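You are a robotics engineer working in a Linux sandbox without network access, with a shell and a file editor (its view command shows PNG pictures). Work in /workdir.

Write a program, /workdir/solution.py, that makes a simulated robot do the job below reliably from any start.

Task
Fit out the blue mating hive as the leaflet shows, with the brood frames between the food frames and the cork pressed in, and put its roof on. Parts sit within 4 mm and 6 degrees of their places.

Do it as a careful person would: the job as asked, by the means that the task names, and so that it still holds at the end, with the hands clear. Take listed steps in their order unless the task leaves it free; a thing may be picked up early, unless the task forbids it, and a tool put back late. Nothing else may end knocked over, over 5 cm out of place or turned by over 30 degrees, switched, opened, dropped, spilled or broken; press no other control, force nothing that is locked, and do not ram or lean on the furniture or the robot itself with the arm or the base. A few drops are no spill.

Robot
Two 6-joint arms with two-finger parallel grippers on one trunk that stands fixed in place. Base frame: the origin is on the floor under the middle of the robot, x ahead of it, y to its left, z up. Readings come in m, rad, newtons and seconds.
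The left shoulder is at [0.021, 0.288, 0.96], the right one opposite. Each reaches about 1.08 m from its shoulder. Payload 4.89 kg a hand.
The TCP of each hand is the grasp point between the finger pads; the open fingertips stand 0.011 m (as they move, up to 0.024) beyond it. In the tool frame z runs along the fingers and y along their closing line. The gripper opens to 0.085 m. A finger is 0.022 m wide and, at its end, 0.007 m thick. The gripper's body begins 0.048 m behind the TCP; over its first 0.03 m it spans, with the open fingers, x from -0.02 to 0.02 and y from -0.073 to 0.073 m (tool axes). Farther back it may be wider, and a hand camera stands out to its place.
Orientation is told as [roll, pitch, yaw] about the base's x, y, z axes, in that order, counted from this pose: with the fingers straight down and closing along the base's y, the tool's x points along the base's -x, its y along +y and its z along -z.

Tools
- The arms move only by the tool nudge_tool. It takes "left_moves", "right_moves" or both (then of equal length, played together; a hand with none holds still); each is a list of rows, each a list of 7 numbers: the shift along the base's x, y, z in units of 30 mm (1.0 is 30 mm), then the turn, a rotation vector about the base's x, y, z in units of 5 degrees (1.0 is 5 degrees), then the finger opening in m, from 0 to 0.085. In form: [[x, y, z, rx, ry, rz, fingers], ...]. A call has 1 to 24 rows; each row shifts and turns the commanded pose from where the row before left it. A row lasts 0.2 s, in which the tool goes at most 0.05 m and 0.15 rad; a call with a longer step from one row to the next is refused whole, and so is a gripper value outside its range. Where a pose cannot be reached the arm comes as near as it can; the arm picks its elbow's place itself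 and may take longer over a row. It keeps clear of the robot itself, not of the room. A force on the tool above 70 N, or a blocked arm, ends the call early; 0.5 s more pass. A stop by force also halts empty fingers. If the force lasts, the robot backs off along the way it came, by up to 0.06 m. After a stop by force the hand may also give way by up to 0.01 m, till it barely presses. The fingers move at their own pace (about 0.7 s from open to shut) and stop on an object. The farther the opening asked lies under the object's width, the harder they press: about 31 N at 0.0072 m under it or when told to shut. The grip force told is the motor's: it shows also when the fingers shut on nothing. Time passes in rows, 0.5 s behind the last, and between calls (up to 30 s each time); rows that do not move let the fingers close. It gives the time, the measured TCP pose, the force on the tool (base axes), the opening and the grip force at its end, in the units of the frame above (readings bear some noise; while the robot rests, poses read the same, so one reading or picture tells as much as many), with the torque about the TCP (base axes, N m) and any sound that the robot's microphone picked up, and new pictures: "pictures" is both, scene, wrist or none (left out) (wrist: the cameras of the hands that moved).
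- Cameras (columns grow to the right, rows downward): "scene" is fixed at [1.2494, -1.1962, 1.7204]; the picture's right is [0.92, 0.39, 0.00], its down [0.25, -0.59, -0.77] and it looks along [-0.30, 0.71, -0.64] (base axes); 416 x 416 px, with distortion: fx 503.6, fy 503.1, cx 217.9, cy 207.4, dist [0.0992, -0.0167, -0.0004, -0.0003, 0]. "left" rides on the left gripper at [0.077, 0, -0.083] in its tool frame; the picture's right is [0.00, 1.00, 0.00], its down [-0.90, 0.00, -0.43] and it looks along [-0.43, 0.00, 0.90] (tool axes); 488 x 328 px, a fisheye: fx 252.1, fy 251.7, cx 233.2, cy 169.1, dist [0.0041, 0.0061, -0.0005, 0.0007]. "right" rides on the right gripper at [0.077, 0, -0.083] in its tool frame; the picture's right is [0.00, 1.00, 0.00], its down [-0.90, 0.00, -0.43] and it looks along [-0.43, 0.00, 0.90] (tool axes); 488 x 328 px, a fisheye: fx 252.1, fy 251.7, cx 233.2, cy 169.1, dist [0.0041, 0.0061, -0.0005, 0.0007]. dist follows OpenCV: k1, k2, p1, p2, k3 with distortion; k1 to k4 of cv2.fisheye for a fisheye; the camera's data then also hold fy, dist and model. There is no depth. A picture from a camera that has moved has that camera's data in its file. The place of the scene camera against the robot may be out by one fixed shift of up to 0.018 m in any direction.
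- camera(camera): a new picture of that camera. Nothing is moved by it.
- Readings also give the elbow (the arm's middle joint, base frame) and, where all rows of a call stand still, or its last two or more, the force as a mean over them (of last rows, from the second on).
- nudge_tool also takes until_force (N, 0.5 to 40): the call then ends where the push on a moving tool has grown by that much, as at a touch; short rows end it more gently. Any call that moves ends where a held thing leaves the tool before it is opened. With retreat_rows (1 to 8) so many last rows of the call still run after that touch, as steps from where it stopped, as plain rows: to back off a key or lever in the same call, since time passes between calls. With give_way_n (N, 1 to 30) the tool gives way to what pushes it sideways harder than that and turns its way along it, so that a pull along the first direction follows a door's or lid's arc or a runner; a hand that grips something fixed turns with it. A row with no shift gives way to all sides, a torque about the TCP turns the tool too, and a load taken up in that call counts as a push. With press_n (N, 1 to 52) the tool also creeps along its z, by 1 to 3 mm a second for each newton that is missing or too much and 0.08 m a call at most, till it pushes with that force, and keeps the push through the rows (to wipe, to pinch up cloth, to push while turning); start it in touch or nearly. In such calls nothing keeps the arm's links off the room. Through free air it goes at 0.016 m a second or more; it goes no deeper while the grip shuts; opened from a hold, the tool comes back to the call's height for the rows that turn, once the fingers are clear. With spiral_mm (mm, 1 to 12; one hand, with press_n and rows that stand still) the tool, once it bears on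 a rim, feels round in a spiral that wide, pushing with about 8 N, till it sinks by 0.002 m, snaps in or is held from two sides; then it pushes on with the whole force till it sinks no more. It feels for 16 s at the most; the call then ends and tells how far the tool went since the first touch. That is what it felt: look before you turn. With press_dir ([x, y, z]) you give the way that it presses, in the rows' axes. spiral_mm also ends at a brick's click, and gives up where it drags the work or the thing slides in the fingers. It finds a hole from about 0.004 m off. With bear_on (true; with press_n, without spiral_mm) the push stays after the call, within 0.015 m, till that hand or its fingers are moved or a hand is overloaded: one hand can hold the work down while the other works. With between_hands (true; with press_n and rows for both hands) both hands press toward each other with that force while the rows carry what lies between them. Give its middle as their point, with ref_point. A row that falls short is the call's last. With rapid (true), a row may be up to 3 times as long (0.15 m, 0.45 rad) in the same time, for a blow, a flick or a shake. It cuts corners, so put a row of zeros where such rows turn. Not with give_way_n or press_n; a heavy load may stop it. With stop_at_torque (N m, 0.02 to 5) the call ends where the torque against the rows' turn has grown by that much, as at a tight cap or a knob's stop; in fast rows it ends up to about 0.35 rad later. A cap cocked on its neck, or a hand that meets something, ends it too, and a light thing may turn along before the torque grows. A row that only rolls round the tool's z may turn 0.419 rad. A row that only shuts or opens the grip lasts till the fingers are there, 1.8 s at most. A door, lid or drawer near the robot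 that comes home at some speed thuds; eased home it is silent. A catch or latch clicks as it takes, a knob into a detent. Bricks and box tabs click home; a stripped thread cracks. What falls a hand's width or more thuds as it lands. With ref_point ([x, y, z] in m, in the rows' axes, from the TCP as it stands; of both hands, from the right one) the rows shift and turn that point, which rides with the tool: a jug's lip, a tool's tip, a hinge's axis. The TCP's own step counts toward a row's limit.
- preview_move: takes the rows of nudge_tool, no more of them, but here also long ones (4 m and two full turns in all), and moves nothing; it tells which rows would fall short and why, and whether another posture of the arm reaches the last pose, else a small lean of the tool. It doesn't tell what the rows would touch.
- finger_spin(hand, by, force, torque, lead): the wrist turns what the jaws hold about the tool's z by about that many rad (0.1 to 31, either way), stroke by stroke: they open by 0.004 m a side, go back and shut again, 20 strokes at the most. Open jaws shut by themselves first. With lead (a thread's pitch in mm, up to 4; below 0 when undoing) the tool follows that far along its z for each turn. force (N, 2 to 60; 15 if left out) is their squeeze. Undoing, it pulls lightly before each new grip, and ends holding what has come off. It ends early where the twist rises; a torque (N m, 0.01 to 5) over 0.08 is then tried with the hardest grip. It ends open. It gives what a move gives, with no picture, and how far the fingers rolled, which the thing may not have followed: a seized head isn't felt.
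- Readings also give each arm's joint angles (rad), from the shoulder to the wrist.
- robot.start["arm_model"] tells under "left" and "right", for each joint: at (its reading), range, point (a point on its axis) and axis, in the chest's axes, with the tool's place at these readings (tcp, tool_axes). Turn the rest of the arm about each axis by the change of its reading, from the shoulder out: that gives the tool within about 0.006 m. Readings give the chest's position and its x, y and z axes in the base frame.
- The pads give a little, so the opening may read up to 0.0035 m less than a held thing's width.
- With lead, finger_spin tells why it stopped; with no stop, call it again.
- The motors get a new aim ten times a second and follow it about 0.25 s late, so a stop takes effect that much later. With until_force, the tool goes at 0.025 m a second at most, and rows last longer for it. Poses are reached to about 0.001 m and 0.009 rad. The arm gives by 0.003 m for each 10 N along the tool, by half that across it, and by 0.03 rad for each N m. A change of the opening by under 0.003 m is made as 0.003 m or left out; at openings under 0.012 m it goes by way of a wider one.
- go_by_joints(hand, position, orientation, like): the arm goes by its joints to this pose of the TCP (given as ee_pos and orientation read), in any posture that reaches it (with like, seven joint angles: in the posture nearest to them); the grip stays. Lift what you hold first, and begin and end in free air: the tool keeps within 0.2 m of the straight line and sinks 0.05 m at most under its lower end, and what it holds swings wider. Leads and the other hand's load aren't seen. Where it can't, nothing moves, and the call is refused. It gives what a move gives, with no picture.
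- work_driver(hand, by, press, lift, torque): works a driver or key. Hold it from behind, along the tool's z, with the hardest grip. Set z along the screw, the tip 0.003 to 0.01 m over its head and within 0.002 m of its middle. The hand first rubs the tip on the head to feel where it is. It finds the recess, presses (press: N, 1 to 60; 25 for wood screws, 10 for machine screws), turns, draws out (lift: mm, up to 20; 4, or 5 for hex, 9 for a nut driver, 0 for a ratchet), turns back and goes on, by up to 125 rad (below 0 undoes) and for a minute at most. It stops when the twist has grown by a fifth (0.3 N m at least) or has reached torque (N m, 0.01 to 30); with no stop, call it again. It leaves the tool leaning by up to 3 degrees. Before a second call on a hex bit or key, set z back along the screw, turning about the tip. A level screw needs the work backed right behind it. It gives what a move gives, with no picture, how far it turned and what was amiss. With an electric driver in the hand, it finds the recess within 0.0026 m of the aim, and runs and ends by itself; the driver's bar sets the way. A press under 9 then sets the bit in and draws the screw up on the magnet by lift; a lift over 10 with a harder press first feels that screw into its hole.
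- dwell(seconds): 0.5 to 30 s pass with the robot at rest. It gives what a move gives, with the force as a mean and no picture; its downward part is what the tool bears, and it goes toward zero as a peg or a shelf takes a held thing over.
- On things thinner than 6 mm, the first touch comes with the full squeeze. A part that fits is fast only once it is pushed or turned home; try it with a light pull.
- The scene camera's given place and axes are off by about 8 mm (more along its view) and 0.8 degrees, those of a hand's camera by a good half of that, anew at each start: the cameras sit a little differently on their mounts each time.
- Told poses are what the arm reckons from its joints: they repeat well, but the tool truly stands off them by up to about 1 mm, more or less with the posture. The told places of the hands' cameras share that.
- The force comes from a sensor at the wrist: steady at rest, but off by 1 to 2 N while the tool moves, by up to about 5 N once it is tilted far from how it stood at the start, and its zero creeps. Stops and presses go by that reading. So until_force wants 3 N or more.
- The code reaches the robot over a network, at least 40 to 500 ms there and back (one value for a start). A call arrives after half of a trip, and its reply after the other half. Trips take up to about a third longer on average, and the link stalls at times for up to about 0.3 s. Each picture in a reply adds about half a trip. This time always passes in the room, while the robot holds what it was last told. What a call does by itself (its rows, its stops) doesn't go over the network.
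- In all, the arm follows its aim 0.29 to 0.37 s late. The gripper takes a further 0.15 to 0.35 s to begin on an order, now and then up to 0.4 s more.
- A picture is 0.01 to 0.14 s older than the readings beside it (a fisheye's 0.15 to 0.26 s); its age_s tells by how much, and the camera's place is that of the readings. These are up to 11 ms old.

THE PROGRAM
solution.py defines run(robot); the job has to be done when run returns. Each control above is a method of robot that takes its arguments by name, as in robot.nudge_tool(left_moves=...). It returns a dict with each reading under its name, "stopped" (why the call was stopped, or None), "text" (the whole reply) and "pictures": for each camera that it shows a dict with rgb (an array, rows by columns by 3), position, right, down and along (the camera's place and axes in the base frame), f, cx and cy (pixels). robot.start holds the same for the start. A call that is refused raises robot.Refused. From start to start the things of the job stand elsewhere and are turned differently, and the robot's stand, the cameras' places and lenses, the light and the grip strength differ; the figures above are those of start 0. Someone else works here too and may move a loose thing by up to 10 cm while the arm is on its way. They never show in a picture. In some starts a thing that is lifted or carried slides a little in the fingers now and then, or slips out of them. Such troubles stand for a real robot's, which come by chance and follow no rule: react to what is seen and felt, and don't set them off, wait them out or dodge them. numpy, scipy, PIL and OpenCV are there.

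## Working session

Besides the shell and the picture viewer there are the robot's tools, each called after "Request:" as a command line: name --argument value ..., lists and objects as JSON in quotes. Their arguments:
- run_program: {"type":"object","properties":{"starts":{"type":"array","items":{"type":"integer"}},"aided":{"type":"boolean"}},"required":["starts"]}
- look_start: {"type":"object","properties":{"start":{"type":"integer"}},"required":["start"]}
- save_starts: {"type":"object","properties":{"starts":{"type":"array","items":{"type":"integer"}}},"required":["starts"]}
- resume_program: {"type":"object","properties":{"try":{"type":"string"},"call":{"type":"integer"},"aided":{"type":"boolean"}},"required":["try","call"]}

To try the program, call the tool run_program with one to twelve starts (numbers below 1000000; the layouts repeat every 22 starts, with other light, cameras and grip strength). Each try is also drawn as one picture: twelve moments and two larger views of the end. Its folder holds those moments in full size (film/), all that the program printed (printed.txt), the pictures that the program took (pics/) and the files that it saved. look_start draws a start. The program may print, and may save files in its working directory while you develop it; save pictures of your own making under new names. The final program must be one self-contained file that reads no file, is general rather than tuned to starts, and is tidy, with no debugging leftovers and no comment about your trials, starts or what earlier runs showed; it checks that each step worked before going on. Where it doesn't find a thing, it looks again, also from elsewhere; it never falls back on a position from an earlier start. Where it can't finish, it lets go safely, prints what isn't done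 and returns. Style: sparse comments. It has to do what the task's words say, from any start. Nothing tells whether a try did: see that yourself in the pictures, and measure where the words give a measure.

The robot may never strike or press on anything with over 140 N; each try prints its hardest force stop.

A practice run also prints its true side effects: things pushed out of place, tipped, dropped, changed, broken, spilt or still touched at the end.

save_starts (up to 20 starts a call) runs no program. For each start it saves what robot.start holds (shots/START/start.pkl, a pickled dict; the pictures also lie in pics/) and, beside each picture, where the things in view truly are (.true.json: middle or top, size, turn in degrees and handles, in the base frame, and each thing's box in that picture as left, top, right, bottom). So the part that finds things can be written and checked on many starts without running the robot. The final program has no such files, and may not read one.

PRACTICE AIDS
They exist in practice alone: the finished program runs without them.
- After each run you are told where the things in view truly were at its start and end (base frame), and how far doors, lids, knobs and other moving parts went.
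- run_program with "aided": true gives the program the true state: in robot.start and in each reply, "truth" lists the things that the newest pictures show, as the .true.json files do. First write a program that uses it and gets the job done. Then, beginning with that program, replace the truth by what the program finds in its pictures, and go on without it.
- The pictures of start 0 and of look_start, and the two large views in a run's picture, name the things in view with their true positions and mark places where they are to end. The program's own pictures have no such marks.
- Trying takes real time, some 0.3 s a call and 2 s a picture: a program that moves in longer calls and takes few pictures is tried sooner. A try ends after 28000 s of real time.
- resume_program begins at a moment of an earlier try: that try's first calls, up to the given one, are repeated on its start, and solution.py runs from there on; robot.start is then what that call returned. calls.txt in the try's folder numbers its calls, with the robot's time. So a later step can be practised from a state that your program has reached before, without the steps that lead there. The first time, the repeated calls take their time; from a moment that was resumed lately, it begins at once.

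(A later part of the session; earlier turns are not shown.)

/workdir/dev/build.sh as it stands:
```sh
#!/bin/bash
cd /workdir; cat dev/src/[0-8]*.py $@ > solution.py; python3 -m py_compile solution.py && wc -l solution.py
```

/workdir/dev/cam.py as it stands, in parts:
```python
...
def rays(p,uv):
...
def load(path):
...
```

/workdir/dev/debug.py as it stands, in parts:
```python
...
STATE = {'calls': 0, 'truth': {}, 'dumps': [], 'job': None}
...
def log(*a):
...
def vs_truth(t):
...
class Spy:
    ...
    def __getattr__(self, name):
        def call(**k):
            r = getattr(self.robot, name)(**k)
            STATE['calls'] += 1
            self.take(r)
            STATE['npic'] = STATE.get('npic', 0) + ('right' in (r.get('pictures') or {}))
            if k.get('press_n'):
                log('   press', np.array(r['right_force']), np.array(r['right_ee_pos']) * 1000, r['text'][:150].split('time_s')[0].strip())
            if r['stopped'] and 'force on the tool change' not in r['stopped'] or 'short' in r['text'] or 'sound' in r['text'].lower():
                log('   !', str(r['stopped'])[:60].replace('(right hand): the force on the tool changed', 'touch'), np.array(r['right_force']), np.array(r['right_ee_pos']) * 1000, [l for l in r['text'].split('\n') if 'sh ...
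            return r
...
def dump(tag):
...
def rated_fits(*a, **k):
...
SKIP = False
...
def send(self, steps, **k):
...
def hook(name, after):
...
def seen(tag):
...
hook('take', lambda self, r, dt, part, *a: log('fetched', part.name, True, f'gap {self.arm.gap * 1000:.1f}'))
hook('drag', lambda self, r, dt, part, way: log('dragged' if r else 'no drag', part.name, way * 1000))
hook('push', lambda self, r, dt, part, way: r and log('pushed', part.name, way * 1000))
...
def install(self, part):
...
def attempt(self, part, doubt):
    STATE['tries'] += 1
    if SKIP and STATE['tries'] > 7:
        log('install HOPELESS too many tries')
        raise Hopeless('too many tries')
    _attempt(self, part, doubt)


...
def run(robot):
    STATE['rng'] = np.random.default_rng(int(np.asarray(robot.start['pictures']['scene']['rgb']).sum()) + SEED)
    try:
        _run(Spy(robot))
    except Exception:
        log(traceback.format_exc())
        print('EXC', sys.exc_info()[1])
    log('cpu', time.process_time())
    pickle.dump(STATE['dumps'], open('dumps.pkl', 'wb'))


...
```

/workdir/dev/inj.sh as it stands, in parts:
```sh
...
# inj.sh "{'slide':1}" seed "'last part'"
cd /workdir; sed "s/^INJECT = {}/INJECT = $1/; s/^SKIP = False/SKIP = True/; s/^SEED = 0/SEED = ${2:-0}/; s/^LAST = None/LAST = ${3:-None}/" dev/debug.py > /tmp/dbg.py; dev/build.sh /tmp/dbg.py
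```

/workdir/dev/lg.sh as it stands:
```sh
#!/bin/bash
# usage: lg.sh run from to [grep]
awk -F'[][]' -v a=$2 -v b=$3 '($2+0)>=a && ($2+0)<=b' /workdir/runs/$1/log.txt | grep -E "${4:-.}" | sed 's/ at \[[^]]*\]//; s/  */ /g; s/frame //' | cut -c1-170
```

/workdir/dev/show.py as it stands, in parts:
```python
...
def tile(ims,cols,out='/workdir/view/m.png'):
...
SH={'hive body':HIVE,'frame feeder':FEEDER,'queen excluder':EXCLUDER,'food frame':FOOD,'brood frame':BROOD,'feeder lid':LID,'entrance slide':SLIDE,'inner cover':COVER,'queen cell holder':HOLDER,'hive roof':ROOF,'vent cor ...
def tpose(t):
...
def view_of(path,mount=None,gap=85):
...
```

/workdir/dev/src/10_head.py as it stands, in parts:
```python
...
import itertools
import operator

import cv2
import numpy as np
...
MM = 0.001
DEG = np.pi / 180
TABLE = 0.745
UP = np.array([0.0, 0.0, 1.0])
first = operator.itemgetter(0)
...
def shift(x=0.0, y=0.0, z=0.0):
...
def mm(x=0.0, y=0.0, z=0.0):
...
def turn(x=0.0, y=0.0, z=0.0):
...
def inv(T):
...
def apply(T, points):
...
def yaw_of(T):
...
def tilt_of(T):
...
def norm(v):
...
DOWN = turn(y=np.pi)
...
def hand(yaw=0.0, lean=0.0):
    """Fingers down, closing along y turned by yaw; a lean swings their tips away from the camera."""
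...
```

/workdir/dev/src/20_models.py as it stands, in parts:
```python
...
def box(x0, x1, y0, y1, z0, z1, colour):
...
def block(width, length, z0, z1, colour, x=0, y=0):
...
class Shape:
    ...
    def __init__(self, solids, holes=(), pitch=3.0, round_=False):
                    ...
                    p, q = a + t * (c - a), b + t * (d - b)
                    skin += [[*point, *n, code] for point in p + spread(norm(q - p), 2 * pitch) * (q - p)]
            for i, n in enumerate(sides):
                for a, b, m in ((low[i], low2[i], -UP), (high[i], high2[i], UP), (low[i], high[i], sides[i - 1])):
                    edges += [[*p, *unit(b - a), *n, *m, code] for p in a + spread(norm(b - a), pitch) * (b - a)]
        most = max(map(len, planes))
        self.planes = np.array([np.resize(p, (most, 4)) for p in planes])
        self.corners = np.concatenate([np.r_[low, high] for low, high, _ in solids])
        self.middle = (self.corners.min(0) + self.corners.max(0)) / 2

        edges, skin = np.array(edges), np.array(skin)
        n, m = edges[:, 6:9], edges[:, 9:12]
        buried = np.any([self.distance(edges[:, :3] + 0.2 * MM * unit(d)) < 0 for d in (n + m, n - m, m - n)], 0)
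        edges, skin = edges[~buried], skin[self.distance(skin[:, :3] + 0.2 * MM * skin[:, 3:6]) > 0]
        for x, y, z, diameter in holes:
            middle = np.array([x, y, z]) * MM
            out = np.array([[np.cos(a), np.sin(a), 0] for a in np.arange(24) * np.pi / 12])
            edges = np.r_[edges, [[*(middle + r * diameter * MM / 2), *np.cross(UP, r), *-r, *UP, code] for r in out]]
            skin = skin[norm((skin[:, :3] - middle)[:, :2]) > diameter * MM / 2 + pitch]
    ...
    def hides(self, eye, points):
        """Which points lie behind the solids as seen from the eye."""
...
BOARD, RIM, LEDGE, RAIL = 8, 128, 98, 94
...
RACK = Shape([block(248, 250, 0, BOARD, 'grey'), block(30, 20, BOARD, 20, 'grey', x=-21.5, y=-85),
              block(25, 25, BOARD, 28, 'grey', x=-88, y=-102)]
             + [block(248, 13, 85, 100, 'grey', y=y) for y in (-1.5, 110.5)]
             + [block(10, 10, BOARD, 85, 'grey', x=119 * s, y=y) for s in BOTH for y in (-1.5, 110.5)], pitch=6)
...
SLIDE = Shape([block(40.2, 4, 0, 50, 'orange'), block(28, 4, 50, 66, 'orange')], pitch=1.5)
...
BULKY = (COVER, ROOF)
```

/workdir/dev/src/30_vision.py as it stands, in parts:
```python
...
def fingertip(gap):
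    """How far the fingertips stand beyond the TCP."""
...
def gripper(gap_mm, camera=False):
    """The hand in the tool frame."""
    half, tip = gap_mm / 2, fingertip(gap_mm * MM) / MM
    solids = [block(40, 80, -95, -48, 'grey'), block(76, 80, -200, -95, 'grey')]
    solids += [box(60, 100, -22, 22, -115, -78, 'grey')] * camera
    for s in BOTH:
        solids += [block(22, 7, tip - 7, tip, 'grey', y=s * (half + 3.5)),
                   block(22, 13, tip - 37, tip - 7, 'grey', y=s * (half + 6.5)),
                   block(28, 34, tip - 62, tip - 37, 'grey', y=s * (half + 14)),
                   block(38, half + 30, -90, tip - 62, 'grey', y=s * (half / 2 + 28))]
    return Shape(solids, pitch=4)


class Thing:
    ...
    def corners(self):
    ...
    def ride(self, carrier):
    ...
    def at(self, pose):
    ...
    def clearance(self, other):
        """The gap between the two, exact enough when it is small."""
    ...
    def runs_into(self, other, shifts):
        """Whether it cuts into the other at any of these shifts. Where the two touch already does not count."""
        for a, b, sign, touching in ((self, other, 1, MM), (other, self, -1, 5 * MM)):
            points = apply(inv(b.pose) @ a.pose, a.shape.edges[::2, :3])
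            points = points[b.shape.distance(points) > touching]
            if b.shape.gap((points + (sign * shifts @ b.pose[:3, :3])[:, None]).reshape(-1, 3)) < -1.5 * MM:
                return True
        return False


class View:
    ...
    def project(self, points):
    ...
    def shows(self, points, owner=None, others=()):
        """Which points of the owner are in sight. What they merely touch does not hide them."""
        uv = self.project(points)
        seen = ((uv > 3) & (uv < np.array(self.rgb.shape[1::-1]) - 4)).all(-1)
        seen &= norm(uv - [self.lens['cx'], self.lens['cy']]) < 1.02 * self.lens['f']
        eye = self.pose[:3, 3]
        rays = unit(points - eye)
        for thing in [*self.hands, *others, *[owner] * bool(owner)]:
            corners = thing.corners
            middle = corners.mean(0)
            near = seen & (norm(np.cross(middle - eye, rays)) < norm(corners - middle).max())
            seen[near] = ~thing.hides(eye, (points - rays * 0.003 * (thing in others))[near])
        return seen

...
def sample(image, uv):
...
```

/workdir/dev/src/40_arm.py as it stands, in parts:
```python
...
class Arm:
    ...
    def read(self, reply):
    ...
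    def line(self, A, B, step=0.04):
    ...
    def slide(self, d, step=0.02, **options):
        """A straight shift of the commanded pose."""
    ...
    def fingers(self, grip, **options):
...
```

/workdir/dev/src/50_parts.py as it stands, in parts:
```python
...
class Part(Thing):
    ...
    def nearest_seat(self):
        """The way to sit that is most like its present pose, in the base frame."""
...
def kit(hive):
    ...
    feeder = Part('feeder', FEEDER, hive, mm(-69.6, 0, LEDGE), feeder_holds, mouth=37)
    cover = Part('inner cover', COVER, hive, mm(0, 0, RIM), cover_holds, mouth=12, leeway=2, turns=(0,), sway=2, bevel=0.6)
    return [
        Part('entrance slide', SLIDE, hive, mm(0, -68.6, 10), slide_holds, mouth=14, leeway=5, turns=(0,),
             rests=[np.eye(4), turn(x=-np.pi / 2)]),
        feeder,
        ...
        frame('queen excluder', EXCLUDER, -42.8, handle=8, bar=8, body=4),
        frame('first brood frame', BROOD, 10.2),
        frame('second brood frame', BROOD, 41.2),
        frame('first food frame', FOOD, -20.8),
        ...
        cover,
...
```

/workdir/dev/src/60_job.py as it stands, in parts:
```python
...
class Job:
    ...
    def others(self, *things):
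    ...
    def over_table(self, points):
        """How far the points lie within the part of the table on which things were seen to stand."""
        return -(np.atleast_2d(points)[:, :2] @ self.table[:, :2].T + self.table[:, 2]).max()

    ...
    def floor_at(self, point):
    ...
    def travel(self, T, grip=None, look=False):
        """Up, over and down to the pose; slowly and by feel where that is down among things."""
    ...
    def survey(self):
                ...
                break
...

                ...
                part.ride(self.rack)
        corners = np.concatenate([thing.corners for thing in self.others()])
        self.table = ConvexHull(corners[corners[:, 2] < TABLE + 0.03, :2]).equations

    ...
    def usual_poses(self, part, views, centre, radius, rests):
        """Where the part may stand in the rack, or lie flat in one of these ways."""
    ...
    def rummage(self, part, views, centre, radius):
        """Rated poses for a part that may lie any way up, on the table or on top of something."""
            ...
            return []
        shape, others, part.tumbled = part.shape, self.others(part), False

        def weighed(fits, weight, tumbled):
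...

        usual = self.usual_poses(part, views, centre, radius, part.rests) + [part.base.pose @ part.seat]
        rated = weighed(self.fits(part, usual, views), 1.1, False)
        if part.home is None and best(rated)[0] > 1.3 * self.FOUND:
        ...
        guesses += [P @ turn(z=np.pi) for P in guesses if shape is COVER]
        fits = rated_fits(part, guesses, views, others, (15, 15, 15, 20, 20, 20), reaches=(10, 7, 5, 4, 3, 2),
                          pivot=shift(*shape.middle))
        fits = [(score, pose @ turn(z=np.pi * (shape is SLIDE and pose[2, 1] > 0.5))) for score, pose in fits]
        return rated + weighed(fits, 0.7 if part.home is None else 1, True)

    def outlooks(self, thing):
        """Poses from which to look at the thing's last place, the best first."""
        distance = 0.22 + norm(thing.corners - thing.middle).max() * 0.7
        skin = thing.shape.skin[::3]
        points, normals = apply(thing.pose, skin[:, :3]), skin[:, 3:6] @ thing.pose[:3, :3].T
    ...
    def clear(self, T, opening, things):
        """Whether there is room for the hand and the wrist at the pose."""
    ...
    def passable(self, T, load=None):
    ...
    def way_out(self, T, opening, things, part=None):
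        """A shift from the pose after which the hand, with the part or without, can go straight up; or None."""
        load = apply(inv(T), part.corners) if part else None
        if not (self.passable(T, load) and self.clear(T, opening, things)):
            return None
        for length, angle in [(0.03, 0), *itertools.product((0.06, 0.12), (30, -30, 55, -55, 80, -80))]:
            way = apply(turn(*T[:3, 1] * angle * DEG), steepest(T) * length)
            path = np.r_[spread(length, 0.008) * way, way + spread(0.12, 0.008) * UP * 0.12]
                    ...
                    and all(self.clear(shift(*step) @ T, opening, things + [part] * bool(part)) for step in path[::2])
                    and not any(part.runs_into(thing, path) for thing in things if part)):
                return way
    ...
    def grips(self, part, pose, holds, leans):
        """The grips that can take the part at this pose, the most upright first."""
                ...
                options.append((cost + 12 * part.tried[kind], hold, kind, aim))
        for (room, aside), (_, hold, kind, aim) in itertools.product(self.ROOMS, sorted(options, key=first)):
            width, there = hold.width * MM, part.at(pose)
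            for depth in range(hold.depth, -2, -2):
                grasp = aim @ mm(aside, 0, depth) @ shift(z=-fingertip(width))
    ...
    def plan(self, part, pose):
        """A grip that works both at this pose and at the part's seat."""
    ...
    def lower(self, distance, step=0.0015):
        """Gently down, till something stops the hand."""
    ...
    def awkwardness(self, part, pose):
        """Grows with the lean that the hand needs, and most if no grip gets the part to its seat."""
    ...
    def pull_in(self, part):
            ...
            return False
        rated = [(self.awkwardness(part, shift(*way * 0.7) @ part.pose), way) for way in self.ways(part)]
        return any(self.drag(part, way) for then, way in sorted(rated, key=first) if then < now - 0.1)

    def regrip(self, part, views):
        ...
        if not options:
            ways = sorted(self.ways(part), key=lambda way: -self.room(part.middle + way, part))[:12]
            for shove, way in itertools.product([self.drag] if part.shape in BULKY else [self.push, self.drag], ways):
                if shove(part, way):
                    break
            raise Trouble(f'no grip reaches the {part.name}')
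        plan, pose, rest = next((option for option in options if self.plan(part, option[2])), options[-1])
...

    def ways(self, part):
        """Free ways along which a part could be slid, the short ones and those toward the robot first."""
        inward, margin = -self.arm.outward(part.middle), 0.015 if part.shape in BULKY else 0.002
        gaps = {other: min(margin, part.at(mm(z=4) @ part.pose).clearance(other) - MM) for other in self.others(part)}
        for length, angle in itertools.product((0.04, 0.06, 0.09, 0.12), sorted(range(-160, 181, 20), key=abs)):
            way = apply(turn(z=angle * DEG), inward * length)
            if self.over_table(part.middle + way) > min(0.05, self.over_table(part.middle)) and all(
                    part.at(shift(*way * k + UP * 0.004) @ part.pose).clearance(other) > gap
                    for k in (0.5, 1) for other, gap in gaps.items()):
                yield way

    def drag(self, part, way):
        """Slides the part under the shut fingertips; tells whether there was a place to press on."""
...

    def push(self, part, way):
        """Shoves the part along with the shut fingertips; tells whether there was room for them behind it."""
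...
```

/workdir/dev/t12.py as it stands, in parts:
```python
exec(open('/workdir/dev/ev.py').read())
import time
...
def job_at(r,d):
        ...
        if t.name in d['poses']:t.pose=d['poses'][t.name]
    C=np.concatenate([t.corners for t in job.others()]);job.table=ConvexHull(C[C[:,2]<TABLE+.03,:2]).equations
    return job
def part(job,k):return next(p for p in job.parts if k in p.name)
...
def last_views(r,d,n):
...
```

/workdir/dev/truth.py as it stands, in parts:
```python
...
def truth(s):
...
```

```bash
cd /workdir; cp -r dev/src dev/old/src_039; python3 - <<'E'
import sys
sys.path.insert(0,'/workdir/dev'); from ed import sub
sub('20',("""        self.middle = (self.corners.min(0) + self.corners.max(0)) / 2
""","""        self.middle = (self.corners.min(0) + self.corners.max(0)) / 2
        self.radius = norm(self.corners - self.middle).max()
"""))
sub('30',("""            corners = thing.corners
            middle = corners.mean(0)
            near = seen & (norm(np.cross(middle - eye, rays)) < norm(corners - middle).max())
            seen[near] = ~thing.hides(eye, (points - rays * 0.003 * (thing in others))[near])
""","""            middle = thing.middle - eye
            near = seen & (middle @ middle - (rays @ middle) ** 2 < thing.shape.radius ** 2)
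            if near.any():
                seen[near] = ~thing.hides(eye, points[near] - rays[near] * 0.003 * (thing in others))
"""),
("""    solids += [box(60, 100, -22, 22, -115, -78, 'grey')] * camera
""","""    solids += [box(60, 100, -22, 22, -115, -78, 'grey')] * camera
    solids += [block(34, 106, -56, -42, 'grey'), block(34, 128, -82, -56, 'grey')] * (camera and not gap_mm)
"""),
("reshape(-1, 3)) < -1.5 * MM:","reshape(-1, 3)) < -2.5 * MM:"))
sub('60',("""        distance = 0.22 + norm(thing.corners - thing.middle).max() * 0.7
""","""        distance = 0.22 + 0.7 * thing.shape.radius
"""),
("""        fits = rated_fits(part, guesses, views, others, (15, 15, 15, 20, 20, 20), reaches=(10, 7, 5, 4, 3, 2),
                          pivot=shift(*shape.middle))
        fits = [(score, pose @ turn(z=np.pi * (shape is SLIDE and pose[2, 1] > 0.5))) for score, pose in fits]
        return rated + weighed(fits, 0.7 if part.home is None else 1, True)
""","""        rated += loose(guesses)
        score, pose, _ = max(rated, key=first, default=(0, None, None))
        if self.GLIMPSED < score < 1.2 * self.FOUND and not shape.round:
            thin = np.eye(3)[np.ptp(shape.corners, axis=0).argmin()]
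            rated += loose([pose @ pivot @ turn(*thin * angle * DEG) @ inv(pivot) for angle in range(20, 360, 20)])
        return rated
"""),
("""        shape, others, part.tumbled = part.shape, self.others(part), False
""","""        shape, others, pivot, part.tumbled = part.shape, self.others(part), shift(*part.shape.middle), False
"""),
("""        usual = self.usual_poses(part, views, centre, radius, part.rests) + [part.base.pose @ part.seat]
""","""        def loose(poses):
            fits = rated_fits(part, poses, views, others, (15, 15, 15, 20, 20, 20), reaches=(10, 7, 5, 4, 3, 2), pivot=pivot)
            fits = [(score, pose @ turn(z=np.pi * (shape is SLIDE and pose[2, 1] > 0.5))) for score, pose in fits]
            return weighed(fits, 0.7 if part.home is None else 1, True)

        usual = self.usual_poses(part, views, centre, radius, part.rests) + [part.base.pose @ part.seat]
"""),
("""        load = apply(inv(T), part.corners) if part else None
        if not (self.passable(T, load) and self.clear(T, opening, things)):
            return None
        for length""","""        load = apply(inv(T), part.corners) if part else None
        if not (self.passable(T, load) and self.clear(T, opening, things)):
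            return None
        may_catch = part and (tilt_of(part.pose) > 8 * DEG or part.middle[2] < TABLE + 0.03)
        for length"""),
("for thing in things if part)):","for thing in things if may_catch)):"),
("""        for (room, aside), (_, hold, kind, aim) in itertools.product(self.ROOMS, sorted(options, key=first)):
            width, there = hold.width * MM, part.at(pose)
""","""        there, patience = part.at(pose), time.process_time() + 40
        for (room, aside), (_, hold, kind, aim) in itertools.product(self.ROOMS, sorted(options, key=first)):
            if time.process_time() > patience:
                return
            width = hold.width * MM
"""),
("""        rated = [(self.awkwardness(part, shift(*way * 0.7) @ part.pose), way) for way in self.ways(part)]
        return any(self.drag(part, way) for then, way in sorted(rated, key=first) if then < now - 0.1)
""","""        rated = [(self.awkwardness(part, shift(*way * 0.7) @ part.pose), way) for way in self.ways(part, 0.12)]
        return self.drag(part, [way for then, way in sorted(rated, key=first) if then < now - 0.1])
"""),
("""            ways = sorted(self.ways(part), key=lambda way: -self.room(part.middle + way, part))[:12]
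            for shove, way in itertools.product([self.drag] if part.shape in BULKY else [self.push, self.drag], ways):
                if shove(part, way):
                    break
""","""            self.dislodge(part)
"""),
('''    def ways(self, part):
''','''    def dislodge(self, part):
        """Slides the part toward more room, as far as the hand can go along; in another manner if that has failed here."""
        place = tuple(np.rint(part.middle[:2] / 0.02))
        failures = part.tried[place]
        part.tried[place] += 1
        ways = sorted(self.ways(part, 0.16), key=lambda way: -min(self.room(part.middle + way, part), 0.09))
        ways = [way * share for way in ways[failures // 2:][:8] for share in (1, 0.6, 0.35) if norm(way) * share > 0.025]
        flat = not part.shape.round and part.corners[:, 2].max() < TABLE + 0.06 and failures % 2 == 0
        return (flat or part.shape in BULKY) and self.drag(part, ways) or any(self.push(part, way) for way in ways)

    def ways(self, part, longest):
'''),
("""(0.04, 0.06, 0.09, 0.12), sorted(range(-160, 181, 20), key=abs)):
            way = apply(turn(z=angle * DEG), inward * length)
            if self.over_table(part.middle + way) > min(0.05, self.over_table(part.middle)) and all(
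                    part.at(shift(*way * k + UP * 0.004) @ part.pose).clearance(other) > gap
                    for k in (0.5, 1) for other, gap in gaps.items()):
""","""(0.04, 0.06, 0.09, 0.12, 0.16), sorted(range(-160, 181, 20), key=abs)):
            way = apply(turn(z=angle * DEG), inward * length)
            if length <= longest and self.over_table(part.middle + way) > min(0.05, self.over_table(part.middle)) and all(
                    part.at(shift(*way * k + UP * 0.004) @ part.pose).clearance(other) > gap
                    for k in (1, 0.75, 0.5, 0.25) for other, gap in gaps.items()):
"""))
s=open('/workdir/dev/src/60_job.py').read()
a=s.index('    def drag(self');b=s.index('    def push(self')
s=s[:a]+'''    def pressing_poses(self, part):
        """Free poses with the shut fingertips just over the part; upright ones near its middle first."""
        skin = part.shape.skin[part.shape.skin[:, 3:6] @ part.pose[2, :3] > 0.7]
        spots = apply(part.pose, skin[:, :3])
        aside = norm((spots - part.middle)[:, :2])
        near = (aside < 0.06) & ~part.hides(part.middle + UP, spots + UP * MM)
        spots = spots[near][np.argsort((aside + 2 * spots[:, 2])[near])]
        outward = self.arm.outward(part.middle)
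        yaws = [*np.arctan2(outward[1], outward[0]) + np.radians([0, 45, -45, 90]),
                *yaw_of(self.rack.pose) + np.radians([90, -90])]
        for tilt, spot, yaw in itertools.product(range(0, 46, 5), spots[::1 + len(spots) // 40], yaws):
            T = turn(*np.cross(outward, UP) * tilt * DEG) @ hand(yaw)
            T = shift(*spot + UP * (0.003 + 0.011 * np.sin(tilt * DEG))) @ T @ shift(z=-fingertip(0))
            if self.passable(T) and all(self.clear(shift(z=z) @ T, 0.0, self.others()) for z in (0, 0.025, 0.05, 0.075)):
                yield T

    def drag(self, part, ways):
        """Slides the part under the shut fingertips, the first of these ways that the hand can go; tells whether it did."""
        for way, T in itertools.product(ways, itertools.islice(self.pressing_poses(part), 200 * bool(ways))):
            if all(self.clear(shift(*way * k) @ T, 0.0, self.others(part)) for k in (1, 0.5, 0.75, 0.25)):
                self.travel(shift(z=0.015) @ T, grip=0.0)
                self.arm.fingers(0.0)
                self.lower(0.03)
                self.arm.send([(way * 0, way * 0)] * 3 + [(way / 12, way * 0)] * 12, press_n=13, press_dir=[0, 0, -1])
                self.arm.slide(UP * 0.05, step=0.01)
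                part.pose = shift(*way) @ part.pose
                return True
        return False

'''+s[b:]
open('/workdir/dev/src/60_job.py','w').write(s)
sub('10',("import operator\n","import operator\nimport time\n"))
sub('debug.py',("hook('drag', lambda self, r, dt, part, way: log('dragged' if r else 'no drag', part.name, way * 1000))",
"hook('drag', lambda self, r, dt, part, ways: log('dragged' if r else 'no drag', part.name, len(ways), f'{dt:.0f}s', vs_truth(part)))"))
E
cat > dev/t31.py <<'E'
__name__='x';exec(open('/workdir/dev/t12.py').read())
r=Run('039_start206');P0=pickle.load(open('/tmp/p206.pkl','rb'))
for c,n,rad in ((109,3,.2),(146,4,.03),(150,3,.03),(180,4,.03),(141,4,.35)):
    d=r.get(c,'rummage');V=last_views(r,d,n);job=job_at(r,d);p=part(job,'first brood');p.home=p.pose
    t=time.time();R=sorted(job.rummage(p,V,p.middle if rad<.3 else job.hive.middle,rad),key=first,reverse=True)
    print(c,'%.0fs'%(time.time()-t),[('%.2f'%s,int(norm(p.at(P).middle-p.at(P0).middle)*1000),int(tilt_of(P)/DEG)) for s,P,_ in R[:6]],flush=True)
p.pose=P0;p.tumbled=True;t=time.time();pl=job.plan(p,P0);print(pl and (pl.kind,pl.way),time.time()-t)
E
cat > dev/t33.py <<'E'
__name__='x';exec(open('/workdir/dev/t12.py').read())
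r=Run('039_start202');d=r.get(124,'found');job=job_at(r,d);p=part(job,'second brood')
t=time.time();pl=job.plan(p,p.pose);print(pl and (pl.kind,pl.way),time.time()-t)
for a in sys.argv[1:]:
    n,c,k=a.split(':');r=Run(n);d=r.get(int(c),'found');job=job_at(r,d);p=part(job,k);p.tumbled=True
    job.travel=lambda T,**k:print('   hand',(inv(job.rack.pose)@T)[:3,3]*1000,int(tilt_of(T@DOWN)/DEG));job.arm.send=lambda *a,**k:None
    print(a)
    for i in range(5):
        t=time.time();print('  at',apply(inv(job.rack.pose),p.middle)*1000)
        if next(job.grips(p,p.pose,p.holds,range(-180,180,10)),None):print('  grip ok %.0fs'%(time.time()-t));break
        t1=time.time();ok=job.dislodge(p);print('  ',ok,'%.0fs %.0fs'%(t1-t,time.time()-t1),flush=True)
        if not ok:break
E
(timeout 280 python3 dev/t31.py > /tmp/a.txt 2>&1 &) ; timeout 280 python3 dev/t33.py 039_start212:165:"first food" 029_start146:44:slide 2>&1 | cut -c1-200; sleep 20; cat /tmp/a.txt; grep -h "found" runs/037_start197/log.txt | head -3;  grep -h "found" runs/029_start142/log.txt | head -3
```

```text
((Hold(point=(0, 0, 17), yaw=0, width=30, depth=7, cost=0, tip=0), 0), array([ -0.0,  -0.0,   0.0])) 0.19967222213745117
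039_start212:165:first food
  at [ 79.8  50.1  19.1]
   hand [ 79.8  45.9  68.2] 0
   True 2s 4s
  at [ 40.6  58.1  19.0]
   hand [ 40.6  53.9  68.1] 0
   True 2s 3s
  at [ 80.1  52.3  19.1]
   hand [130.5  37.3  65.3] 24
   True 2s 1s
  at [ 14.7 -229.4  18.8]
  grip ok 0s
029_start146:44:slide
  at [ 12.5 -37.4  10.3]
   hand [ 11.8 -37.3  54.7] 0
   True 2s 4s
  at [-27.0 -31.2  10.3]
   hand [-27.7 -31.1  54.8] 0
   True 1s 3s
  at [  9.2 -48.2  10.2]
   hand [  8.5 -48.1  54.7] 0
   True 1s 2s
  at [-30.3 -42.0  10.3]
   hand [-31.0 -41.9  54.7] 0
   True 1s 3s
  at [  9.6 -45.5  10.3]
   hand [ 40.9 -54.1  63.4] 24
   True 1s 0s
109 16s [('0.42', 267, 120), ('0.41', 266, 35), ('0.37', 268, 33), ('0.36', 268, 142), ('0.35', 270, 58), ('0.33', 266, 145)]
146 19s [('0.39', 0, 41), ('0.39', 0, 41), ('0.26', 12, 131), ('0.25', 13, 139), ('0.25', 6, 122), ('0.24', 4, 132)]
150 18s [('0.18', 317, 147), ('0.18', 318, 152), ('0.18', 319, 95), ('0.18', 310, 152), ('0.18', 318, 149), ('0.18', 282, 178)]
[160] found second food frame True at [ 649 -106  763] yaw -113.8 tilt 89.1 | err [ 0.5 -1.2  0.1] dyaw 0.2 truetilt 89
[180] found second food frame True at [636 -87 764] yaw -116.1 tilt 88.6 | err [ 0.5 -0.5  0.6] dyaw -0.1 truetilt 89
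[200] found second food frame True at [635 -84 763] yaw -116.7 tilt 89.0 | err [ 0.2 -1.3 -0.1] dyaw 0.3 truetilt 89grep: runs/029_start142/log.txt: No such file or directory
```

```bash
cd /workdir; cat /tmp/a.txt | tail -3; cat > dev/t34.py <<'E'
__name__='x';exec(open('/workdir/dev/t12.py').read())
for a in sys.argv[1:]:
    n,c,k,dx=a.split(':');r=Run(n);d=r.get(int(c),'found');job=job_at(r,d);p=part(job,k);p.tumbled=True
    p.pose=shift(*job.rack.pose[:3,0]*float(dx))@p.pose
    R=job.rack.pose[:3,:3];print(a,apply(inv(job.rack.pose),p.middle)*1000,[(o.name,(inv(job.rack.pose)@o.pose)[:2,3].round(3).tolist()) for o in job.others(p) if norm(o.middle-job.rack.middle)<.2])
    for w in sorted(job.ways(p,.16),key=lambda w:-job.room(p.middle+w,p))[:8]:print('  ',(w@R*1000)[:2],'%.3f'%job.room(p.middle+w,p))
    inward=-job.arm.outward(p.middle)
    for ang in range(-160,181,20):
        w=apply(turn(z=ang*DEG),inward*.12)
        if abs((w@R)[1])>.08:print('   x',(w@R*1000)[:2],'over %.3f'%job.over_table(p.middle+w),[(o.name,k,round(c*1000)) for o in job.others(p) for k in (.25,.5,.75,1) if (c:=p.at(shift(*w*k+UP*.004)@p.pose).clearance(o))<.002])
E
timeout 200 python3 dev/t34.py 039_start212:165:"first food":0 039_start212:165:"first food":-0.04 2>&1 | cut -c1-250
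```

```text
109 16s [('0.42', 267, 120), ('0.41', 266, 35), ('0.37', 268, 33), ('0.36', 268, 142), ('0.35', 270, 58), ('0.33', 266, 145)]
146 19s [('0.39', 0, 41), ('0.39', 0, 41), ('0.26', 12, 131), ('0.25', 13, 139), ('0.25', 6, 122), ('0.24', 4, 132)]
150 18s [('0.18', 317, 147), ('0.18', 318, 152), ('0.18', 319, 95), ('0.18', 310, 152), ('0.18', 318, 149), ('0.18', 282, 178)]
039_start212:165:first food:0 [ 79.8  50.1  19.1] [('rack', [0.0, 0.0]), ('second food frame', [-0.102, 0.054]), ('queen cell holder', [-0.143, -0.112]), ('cork', [-0.101, -0.05])]
   [-39.2   8.0] 0.046
   [-58.8  12.0] 0.042
   [-39.6  -5.9] 0.039
   [-59.3  -8.8] 0.036
   [-88.2  18.0] 0.036
   [-34.1  20.9] 0.033
   [-89.0 -13.3] 0.032
   [-35.2 -19.1] 0.026
   x [  3.2 120.0] over 0.013 [('rack', 0.25, -3), ('rack', 0.5, -4), ('rack', 0.75, -6)]
   x [-38.0 113.8] over 0.007 [('rack', 0.5, 1)]
   x [-74.7  93.9] over 0.017 []
   x [-79.5 -89.8] over 0.093 [('rack', 1, -5)]
   x [-44.0 -111.6] over 0.073 [('rack', 0.25, -1), ('rack', 1, -5)]
   x [ -3.2 -120.0] over 0.068 [('rack', 0.25, -6), ('rack', 0.5, -6)]
   x [ 38.0 -113.8] over 0.076 [('rack', 0.25, -5), ('rack', 0.5, -6), ('rack', 0.75, -6), ('rack', 1, -4)]
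   x [ 74.7 -93.9] over 0.098 [('rack', 0.25, -6), ('rack', 0.5, -6), ('rack', 0.75, -6), ('rack', 1, -2)]
   x [ 79.5  89.8] over 0.062 [('rack', 0.25, -6), ('rack', 0.5, -6), ('rack', 0.75, -6), ('rack', 1, -3)]
   x [ 44.0 111.6] over 0.032 [('rack', 0.25, -5), ('rack', 0.5, -6), ('rack', 0.75, -6), ('rack', 1, -3)]
039_start212:165:first food:-0.04 [ 39.8  50.1  19.1] [('rack', [0.0, 0.0]), ('second food frame', [-0.102, 0.054]), ('queen cell holder', [-0.143, -0.112]), ('cork', [-0.101, -0.05])]
   [-39.6   5.9] 0.048
   [ 39.2   8.0] 0.046
   [-59.4   8.8] 0.045
   [ 39.6  -5.9] 0.039
   [-39.2  -8.0] 0.037
   [-35.2  19.0] 0.035
   [-58.8 -12.0] 0.033
   [ 34.1  20.9] 0.033
   x [ -3.3 120.0] over 0.000 []
   x [-44.1 111.6] over -0.003 []
   x [-79.6  89.8] over 0.008 []
   x [-74.6 -94.0] over 0.087 [('rack', 0.75, -5), ('rack', 1, -5), ('cork', 1, -4)]
   x [-37.9 -113.8] over 0.069 [('rack', 0.75, -3), ('rack', 1, -5)]
   x [  3.3 -120.0] over 0.066 [('rack', 1, -5)]
   x [ 44.1 -111.6] over 0.076 [('rack', 0.5, 0), ('rack', 0.75, 1)]
   x [ 79.6 -89.8] over 0.100 [('rack', 0.5, -4), ('rack', 0.75, -6), ('rack', 1, -6)]
   x [ 74.6  94.0] over 0.046 [('rack', 0.5, -4), ('rack', 0.75, -6), ('rack', 1, -5)]
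   x [ 37.9 113.8] over 0.017 [('rack', 0.75, -1)]
```

```bash
cd /workdir; pkill -f t31.py; cat > /tmp/c.py <<'E'
exec(open('/workdir/dev/ev.py').read())
ims=[]
for s in range(22):
    T=truth(s);rk=[t for t in T if t['name']=='frame rack'][0];R=inv(tpose(rk))
    print(s,[(t['name'],(apply(R,t['centre'])[:2]*100).round().tolist()) for t in T if t['name'] not in SH and 'centre' in t])
    v=view_of(f'/workdir/shots/{s}/pics/000_scene')
    g=np.mgrid[-0.35:0.35:175j,-0.2:0.5:175j].transpose(2,1,0)[::-1];P=apply(inv(R),np.dstack([g,np.zeros((175,175))]))
    im=sample(v.rgb,v.project(P))[:,:,::-1].astype(np.uint8).copy();cv2.line(im,(0,62),(175,62),(0,0,255),1);ims.append(im)
tile(ims,8)
E
timeout 100 python3 /tmp/c.py | cut -c1-200
```

```text
0 []
1 []
2 []
3 []
4 []
5 [('yellow t-shirt', [-4.0, 47.0])]
6 []
7 []
8 []
9 []
10 []
11 []
12 [('yellow t-shirt', [-2.0, 46.0])]
13 []
14 []
15 []
16 []
17 []
18 []
19 []
20 []
21 []
```

View /workdir/view/m.png

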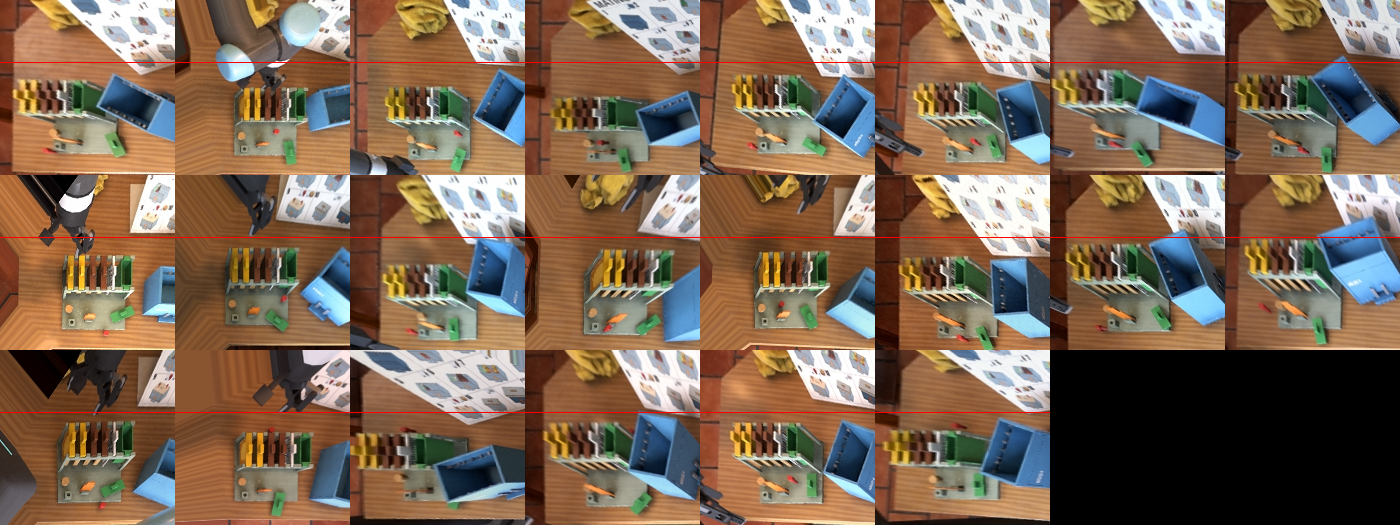

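```bash
cd /workdir; python3 - <<'E'
import sys
sys.path.insert(0,'/workdir/dev'); from ed import sub
sub('60',("""        corners = np.concatenate([thing.corners for thing in self.others()])
""","""        corners = np.concatenate([thing.corners for thing in (*self.others(), self.rack.at(self.rack.pose @ mm(y=140)))])
"""),
('''"""How far the points lie within the part of the table on which things were seen to stand."""''',
 '''"""How far the points lie within the sure part of the table: among the things on it, or just behind the rack."""'''))
sub('t12.py',("for t in job.others()])","for t in (*job.others(),job.rack.at(job.rack.pose@mm(y=140)))])"))
sub('t33.py',("    print(a)\n","    print(a);job.push=lambda *a:print('   push?')\n"))
E
ls -d runs/*start142; timeout 280 python3 dev/t33.py 039_start212:165:"first food" 037_start197:160:"second food" 029_start146:44:slide 2>&1 | cut -c1-200; grep -h "found" runs/*start142/log.txt | head -3
```

```text
runs/027_start142
((Hold(point=(0, 0, 17), yaw=0, width=30, depth=7, cost=0, tip=0), 0), array([ -0.0,  -0.0,   0.0])) 0.20237469673156738
039_start212:165:first food
  at [ 79.8  50.1  19.1]
   hand [ 79.8  45.9  68.2] 0
   True 2s 3s
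  at [ 40.6  58.1  19.0]
   hand [  8.4  28.1  69.3] 0
   True 2s 3s
  at [ 19.8 110.1  18.9]
   hand [ 21.5 144.3  68.2] 0
   True 2s 5s
  at [ 89.6 207.8  19.2]
  grip ok 0s
037_start197:160:second food
  at [ 71.3  41.6  18.8]
   hand [ 74.8  39.8  68.0] 0
   True 11s 2s
  at [ 12.3  52.8  18.7]
   hand [  0.9  78.7  67.5] 0
   True 3s 3s
  at [ 35.4   1.8  18.7]
  grip ok 0s
029_start146:44:slide
  at [ 12.5 -37.4  10.3]
   hand [ 11.8 -37.3  54.7] 0
   True 1s 3s
  at [-27.0 -31.2  10.3]
   hand [-27.7 -31.1  54.8] 0
   True 1s 4s
  at [  9.2 -48.2  10.2]
   hand [  8.5 -48.1  54.7] 0
   True 1s 3s
  at [-30.3 -42.0  10.3]
   hand [-31.0 -41.9  54.7] 0
   True 1s 4s
  at [  9.6 -45.5  10.3]
   push?
   push?
   push?
   push?
   push?
   push?
   push?
   push?
   push?
   push?
   False 2s 0s
[136] found first food frame True at [695 -18 801] yaw 47.1 tilt 26.9 | err [ 1.3  1.2 -0.4] dyaw 0.1 truetilt 26
[190] found first food frame True at [777  32 763] yaw 58.6 tilt 90.3 | err [ 1.3  1.5 -0.3] dyaw 0.6 truetilt 89
[205] found first food frame True at [741 -79 763] yaw 60.0 tilt 89.2 | err [ 0.1  0.5 -0.3] dyaw 1.0 truetilt 89
```

```bash
cd /workdir; cat > dev/shim.py <<'E'


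CASES = [('039_start212', 165, 'first food frame'), ('039_start206', 105, 'first brood frame'), ('037_start197', 160, 'second food frame')]


def _run(robot):
    base = pickle.load(open('/workdir/shots/0/start.pkl', 'rb'))
    here = np.array(robot.start['right_ee_pos'])
    ds = [([d for d in pickle.load(open(f'/workdir/runs/{n}/dumps.pkl', 'rb')) if d['call'] == c][-1], k) for n, c, k in CASES]
    d, name = min(ds, key=lambda x: norm(x[0]['tool'][:3, 3] - here))
    log('keys', [k for k in base if k not in robot.start])
    robot.start = {**base, **robot.start}
    robot.start['pictures'] = {**base['pictures'], **(robot.start.get('pictures') or {})}
    job = Job(robot)
    job.mount[:] = d['mount']
    job.rack.shape = RACK
    job.arm.grip = job.arm.gap
    for t in (job.hive, job.rack, job.leaflet, *job.parts):
        if t.name in d['poses']:
            t.pose = d['poses'][t.name]
    k = [p.name for p in job.parts].index(name)
    for p in job.parts[:k]:
        p.ride(p.base)
        p.level = p.nearest_seat()[2, 3]
    for p in job.parts[k + 1:]:
        if job.floor_at(p.middle) > TABLE:
            p.ride(job.rack)
    C = np.concatenate([t.corners for t in (*job.others(), job.rack.at(job.rack.pose @ mm(y=140)))])
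    job.table = ConvexHull(C[C[:, 2] < TABLE + .03, :2]).equations
    part = job.parts[k]
    part.home = job.rack.pose @ mm({'first food frame': -63.5, 'second food frame': -102.5, 'first brood frame': 14.5}[name], 54.5, RAIL)
    try:
        job.install(part)
        print('INSTALLED', name)
    except Hopeless as e:
        print('HOPELESS', e)


def run(robot):
    STATE['rng'] = np.random.default_rng(0)
    try:
        _run(Spy(robot))
    except Exception:
        log(traceback.format_exc())
        print('EXC', sys.exc_info()[1])
    log('cpu', time.process_time())
    pickle.dump(STATE['dumps'], open('dumps.pkl', 'wb'))
E
python3 - <<'E'
import sys
sys.path.insert(0,'/workdir/dev'); from ed import sub
sub('debug.py',("    if SKIP and STATE['tries'] > 7:","    if time.process_time() > 700:"))
E
grep -n "self.take(robot.start)" dev/debug.py; dev/build.sh dev/debug.py dev/shim.py
```

```text
32:        self.take(robot.start)
1818 solution.py
```

Request:
resume_program --try "039_start212" --call 165 --aided true

```text
start 212: the program ran to its end; ended at 1071 s after 104 calls; force stops 0; side effects: none; picture: runs/040_start212/film.png
truly, at the start (base frame, m): hive body middle [0.838, -0.313, 0.809], turned 67.0 degrees; frame feeder middle [0.721, -0.148, 0.813], turned -45.0 degrees; queen excluder middle [0.689, -0.116, 0.811], turned -45.0 degrees; food frame middle [0.581, -0.008, 0.814], turned -45.0 degrees; brood frame middle [0.636, -0.064, 0.814], turned -45.0 degrees; brood frame middle [0.664, -0.091, 0.814], turned -45.0 degrees; food frame middle [0.609, -0.036, 0.814], turned -45.0 degrees; feeder lid middle [0.631, -0.247, 0.764], turned 168.0 degrees; entrance slide middle [0.54, -0.165, 0.786], turned -45.0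 degrees; inner cover middle [0.989, -0.638, 0.765], turned -45.0 degrees; queen cell holder middle [0.433, -0.103, 0.753], turned 36.0 degrees; hive roof middle [1.107, -0.522, 0.782], turned -45.0 degrees; vent cork middle [0.509, -0.085, 0.762], turned -45.0 degrees; frame rack middle [0.615, -0.12, 0.795], turned -45.0 degrees
truly, at the end (base frame, m): hive body middle [0.837, -0.312, 0.809], turned 67.0 degrees; frame feeder middle [0.798, -0.372, 0.817], turned -113.0 degrees; queen excluder middle [0.808, -0.347, 0.815], turned 67.0 degrees; food frame middle [0.583, -0.008, 0.814], turned -45.0 degrees; brood frame middle [0.828, -0.298, 0.818], turned 68.0 degrees; brood frame middle [0.84, -0.269, 0.818], turned 67.0 degrees; food frame middle [0.817, -0.326, 0.818], turned 67.0 degrees; feeder lid middle [0.798, -0.372, 0.856], turned -113.0 degrees; entrance slide middle [0.888, -0.333, 0.788], turned 67.0 degrees; inner cover middle [0.989, -0.638, 0.765], turned -45.0 degrees; queen cell holder middle [0.433, -0.103, 0.753], turned 36.0 degrees; hive roof middle [1.107, -0.522, 0.782], turned -45.0 degrees; vent cork middle [0.511, -0.085, 0.762], turned -44.0 degrees; frame rack middle [0.616, -0.12, 0.795], turned -45.0 degrees; leaflet middle [1.103, -0.186, 0.878], turned -46.0 degrees
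INSTALLED first food frame
```

```bash
cd /workdir; d=$(ls runs | tail -1); echo $d; dev/lg.sh $d 0 400 | grep -v "match hive\|match rack\|^\[[0-9]*\] 0\.\|rummage" | head -70
```

```text
040_start212
[0] keys []
[1] match first food True score 0.49 yaw -88.1 tilt 89.8 | err [-0.7 -1.7 -1.6] dyaw -0.1 truetilt 89
[1] plan NONE first food 0.5s
[6] press [ 3.1 -4.8 11.6] [ 691.6 -112.1 794.6] 
[7] dragged first food 16 3s yaw -88.1 tilt 89.8 | err [-3.6 -0.3 -1.6] dyaw -1.1 truetilt 89
[7] attempt TROUBLE no grip reaches the first food frame
[11] match first food True score 0.45 yaw -88.4 tilt 89.0 | err [-1.4 1. 0.6] dyaw -1.4 truetilt 89
[11] plan NONE first food 0.6s
[16] press [-3. -5.3 14.2] [678.9 -67.4 795.5] 
[17] dragged first food 17 3s yaw -88.4 tilt 89.0 | err [-2.1 4.3 0.6] dyaw 0.6 truetilt 89
[17] attempt TROUBLE no grip reaches the first food frame
[32] found first food True yaw -88.6 tilt 90.2 | err [-1. -0.5 0.2] dyaw 0.4 truetilt 89
[32] plan NONE first food 0.4s
[37] press [-5.6 -1. 10. ] [855.1 -25.8 786.4] 
[38] dragged first food 23 6s yaw -88.6 tilt 90.2 | err [ 3.6 -3. 8.2] dyaw 8.4 truetilt 89
[38] attempt TROUBLE no grip reaches the first food frame
[49] found first food True yaw -97.5 tilt 90.3 | err [-0.9 -0.5 0.3] dyaw -0.5 truetilt 89
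[49] plan NONE first food 0.2s
[51] match first food True score 0.50 yaw -97.5 tilt 90.7 | err [-0.8 -0.8 -0.3] dyaw -0.5 truetilt 89
[51] match first food True score 0.42 yaw -97.5 tilt 90.3 | err [-0.9 -0.7 0.1] dyaw -0.5 truetilt 89
[56] fetched first food True gap 8.0
[57] hold score 0.47 gap 8.0 slip [-1.2 -0.5 0.3] [ 0. -0.3 0.1] 0.6s yaw -149.6 tilt 89.6 | err [-0.7 0.7 -0.1] dyaw -25.6 truetilt 89
[61] lower stopped True part-seat [-51.1 208.4 -80.5] force [ 0.1 0. -1.6]
[63] set down [ 603.9 -291.7 763. ]
[63] regripped first food 5.7s
[63] attempt TROUBLE the first food lies the wrong way
[75] found first food True yaw -153.8 tilt 88.6 | err [-1. -0.2 0.9] dyaw 71.2 truetilt 89
[75] plan first food w 30 grasp yaw 180 lean 45 tip [-0.7 0. 17.7] seat yaw 0 way [ 1.1 -1.9 29.9] 0.1s
[77] match first food True score 0.45 yaw -153.8 tilt 89.1 | err [-2.1 -1.7 1. ] dyaw 71.2 truetilt 89
[77] match first food True score 0.39 yaw -153.7 tilt 89.4 | err [-1.2 -0.5 0.6] dyaw 71.3 truetilt 89
[82] fetched first food True gap 30.0
[84] hold score 0.51 gap 30.0 slip [-1.6 -0.2 -0.5] [ 0.5 -0.4 -0.4] 0.5s yaw 68.0 tilt 0.5 | err [-0.9 -0.8 0.6] dyaw 0.0 truetilt 1
[87] hold score 0.53 gap 30.0 slip [-1.1 -0.7 -0.9] [-0.1 -0.9 -0.2] 0.5s yaw 66.6 tilt 0.5 | err [-1.1 -0.5 2. ] dyaw -0.4 truetilt 1
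[91] lower stopped True part-seat [0.8 0.5 3.5] force [ 0.4 1.7 -0.7]
[93] hold score 0.44 gap 30.0 slip [-1.3 0.2 -1. ] [ 0.6 -0.3 -0.2] 0.5s yaw 68.1 tilt 0.6 | err [-1.2 -0.9 1.5] dyaw 0.1 truetilt 1
[95] lower stopped True part-seat [1.2 0.2 4.3] force [ 0. 1.5 -2.6]
[97] hold score 0.46 gap 30.0 slip [-1.5 -0.3 -0.8] [-0.3 -0.5 -0.3] 0.6s yaw 66.4 tilt 0.5 | err [-0.2 -0.8 1.2] dyaw 0.4 truetilt 1
[100] lower stopped True part-seat [ 1.4 -0.5 2.6] force [-0.1 1.4 -0.8]
[103] match first food True score 0.53 yaw 67.7 tilt 0.7 | err [-2.7 -1.3 5.5] dyaw 0.7 truetilt 0
[104] match first food True score 0.43 yaw 67.7 tilt 0.9 | err [-0.7 -1.8 -1.6] dyaw 0.7 truetilt 0
[104] SEATED first food 3.9 [-1.2 -0.9 -1.8]
[104] cpu 180.861131407
```

Request:
resume_program --try "039_start206" --call 105 --aided true

```text
start 206: the program ran to its end; ended at 483 s after 30 calls; force stops 0; side effects: none; picture: runs/041_start206/film.png
truly, at the start (base frame, m): hive body middle [0.815, -0.343, 0.809], turned -47.0 degrees; frame feeder middle [0.721, -0.148, 0.813], turned -45.0 degrees; queen excluder middle [0.689, -0.116, 0.811], turned -45.0 degrees; food frame middle [0.581, -0.008, 0.814], turned -45.0 degrees; brood frame middle [0.636, -0.064, 0.814], turned -45.0 degrees; brood frame middle [0.664, -0.091, 0.814], turned -45.0 degrees; food frame middle [0.609, -0.036, 0.814], turned -45.0 degrees; feeder lid middle [0.646, -0.246, 0.764], turned -112.0 degrees; entrance slide middle [0.54, -0.165, 0.786], turned -45.0 degrees; inner cover middle [0.995, -0.628, 0.765], turned -49.0 degrees; queen cell holder middle [0.545, -0.253, 0.761], turned -107.0 degrees; hive roof middle [1.079, -0.423, 0.78], turned 42.0 degrees; vent cork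 middle [0.509, -0.085, 0.762], turned -45.0 degrees; frame rack middle [0.615, -0.12, 0.795], turned -45.0 degrees
truly, at the end (base frame, m): hive body middle [0.815, -0.343, 0.809], turned -47.0 degrees; frame feeder middle [0.778, -0.283, 0.817], turned -47.0 degrees; queen excluder middle [0.796, -0.302, 0.815], turned -47.0 degrees; food frame middle [0.582, -0.008, 0.814], turned -45.0 degrees; brood frame middle [0.637, -0.063, 0.814], turned -45.0 degrees; brood frame middle [0.831, -0.342, 0.818], turned -47.0 degrees; food frame middle [0.609, -0.036, 0.814], turned -45.0 degrees; feeder lid middle [0.778, -0.283, 0.856], turned -47.0 degrees; entrance slide middle [0.775, -0.381, 0.788], turned -48.0 degrees; inner cover middle [0.995, -0.628, 0.765], turned -49.0 degrees; queen cell holder middle [0.545, -0.253, 0.761], turned -107.0 degrees; hive roof middle [1.079, -0.423, 0.78], turned 42.0 degrees; vent cork middle [0.51, -0.085, 0.762], turned -45.0 degrees; frame rack middle [0.616, -0.12, 0.795], turned -45.0 degrees; leaflet middle [1.114, -0.118, 0.878], turned -45.0 degrees; roof board middle [1.061, -0.57, 0.749], turned -49.0 degrees
INSTALLED first brood frame
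```

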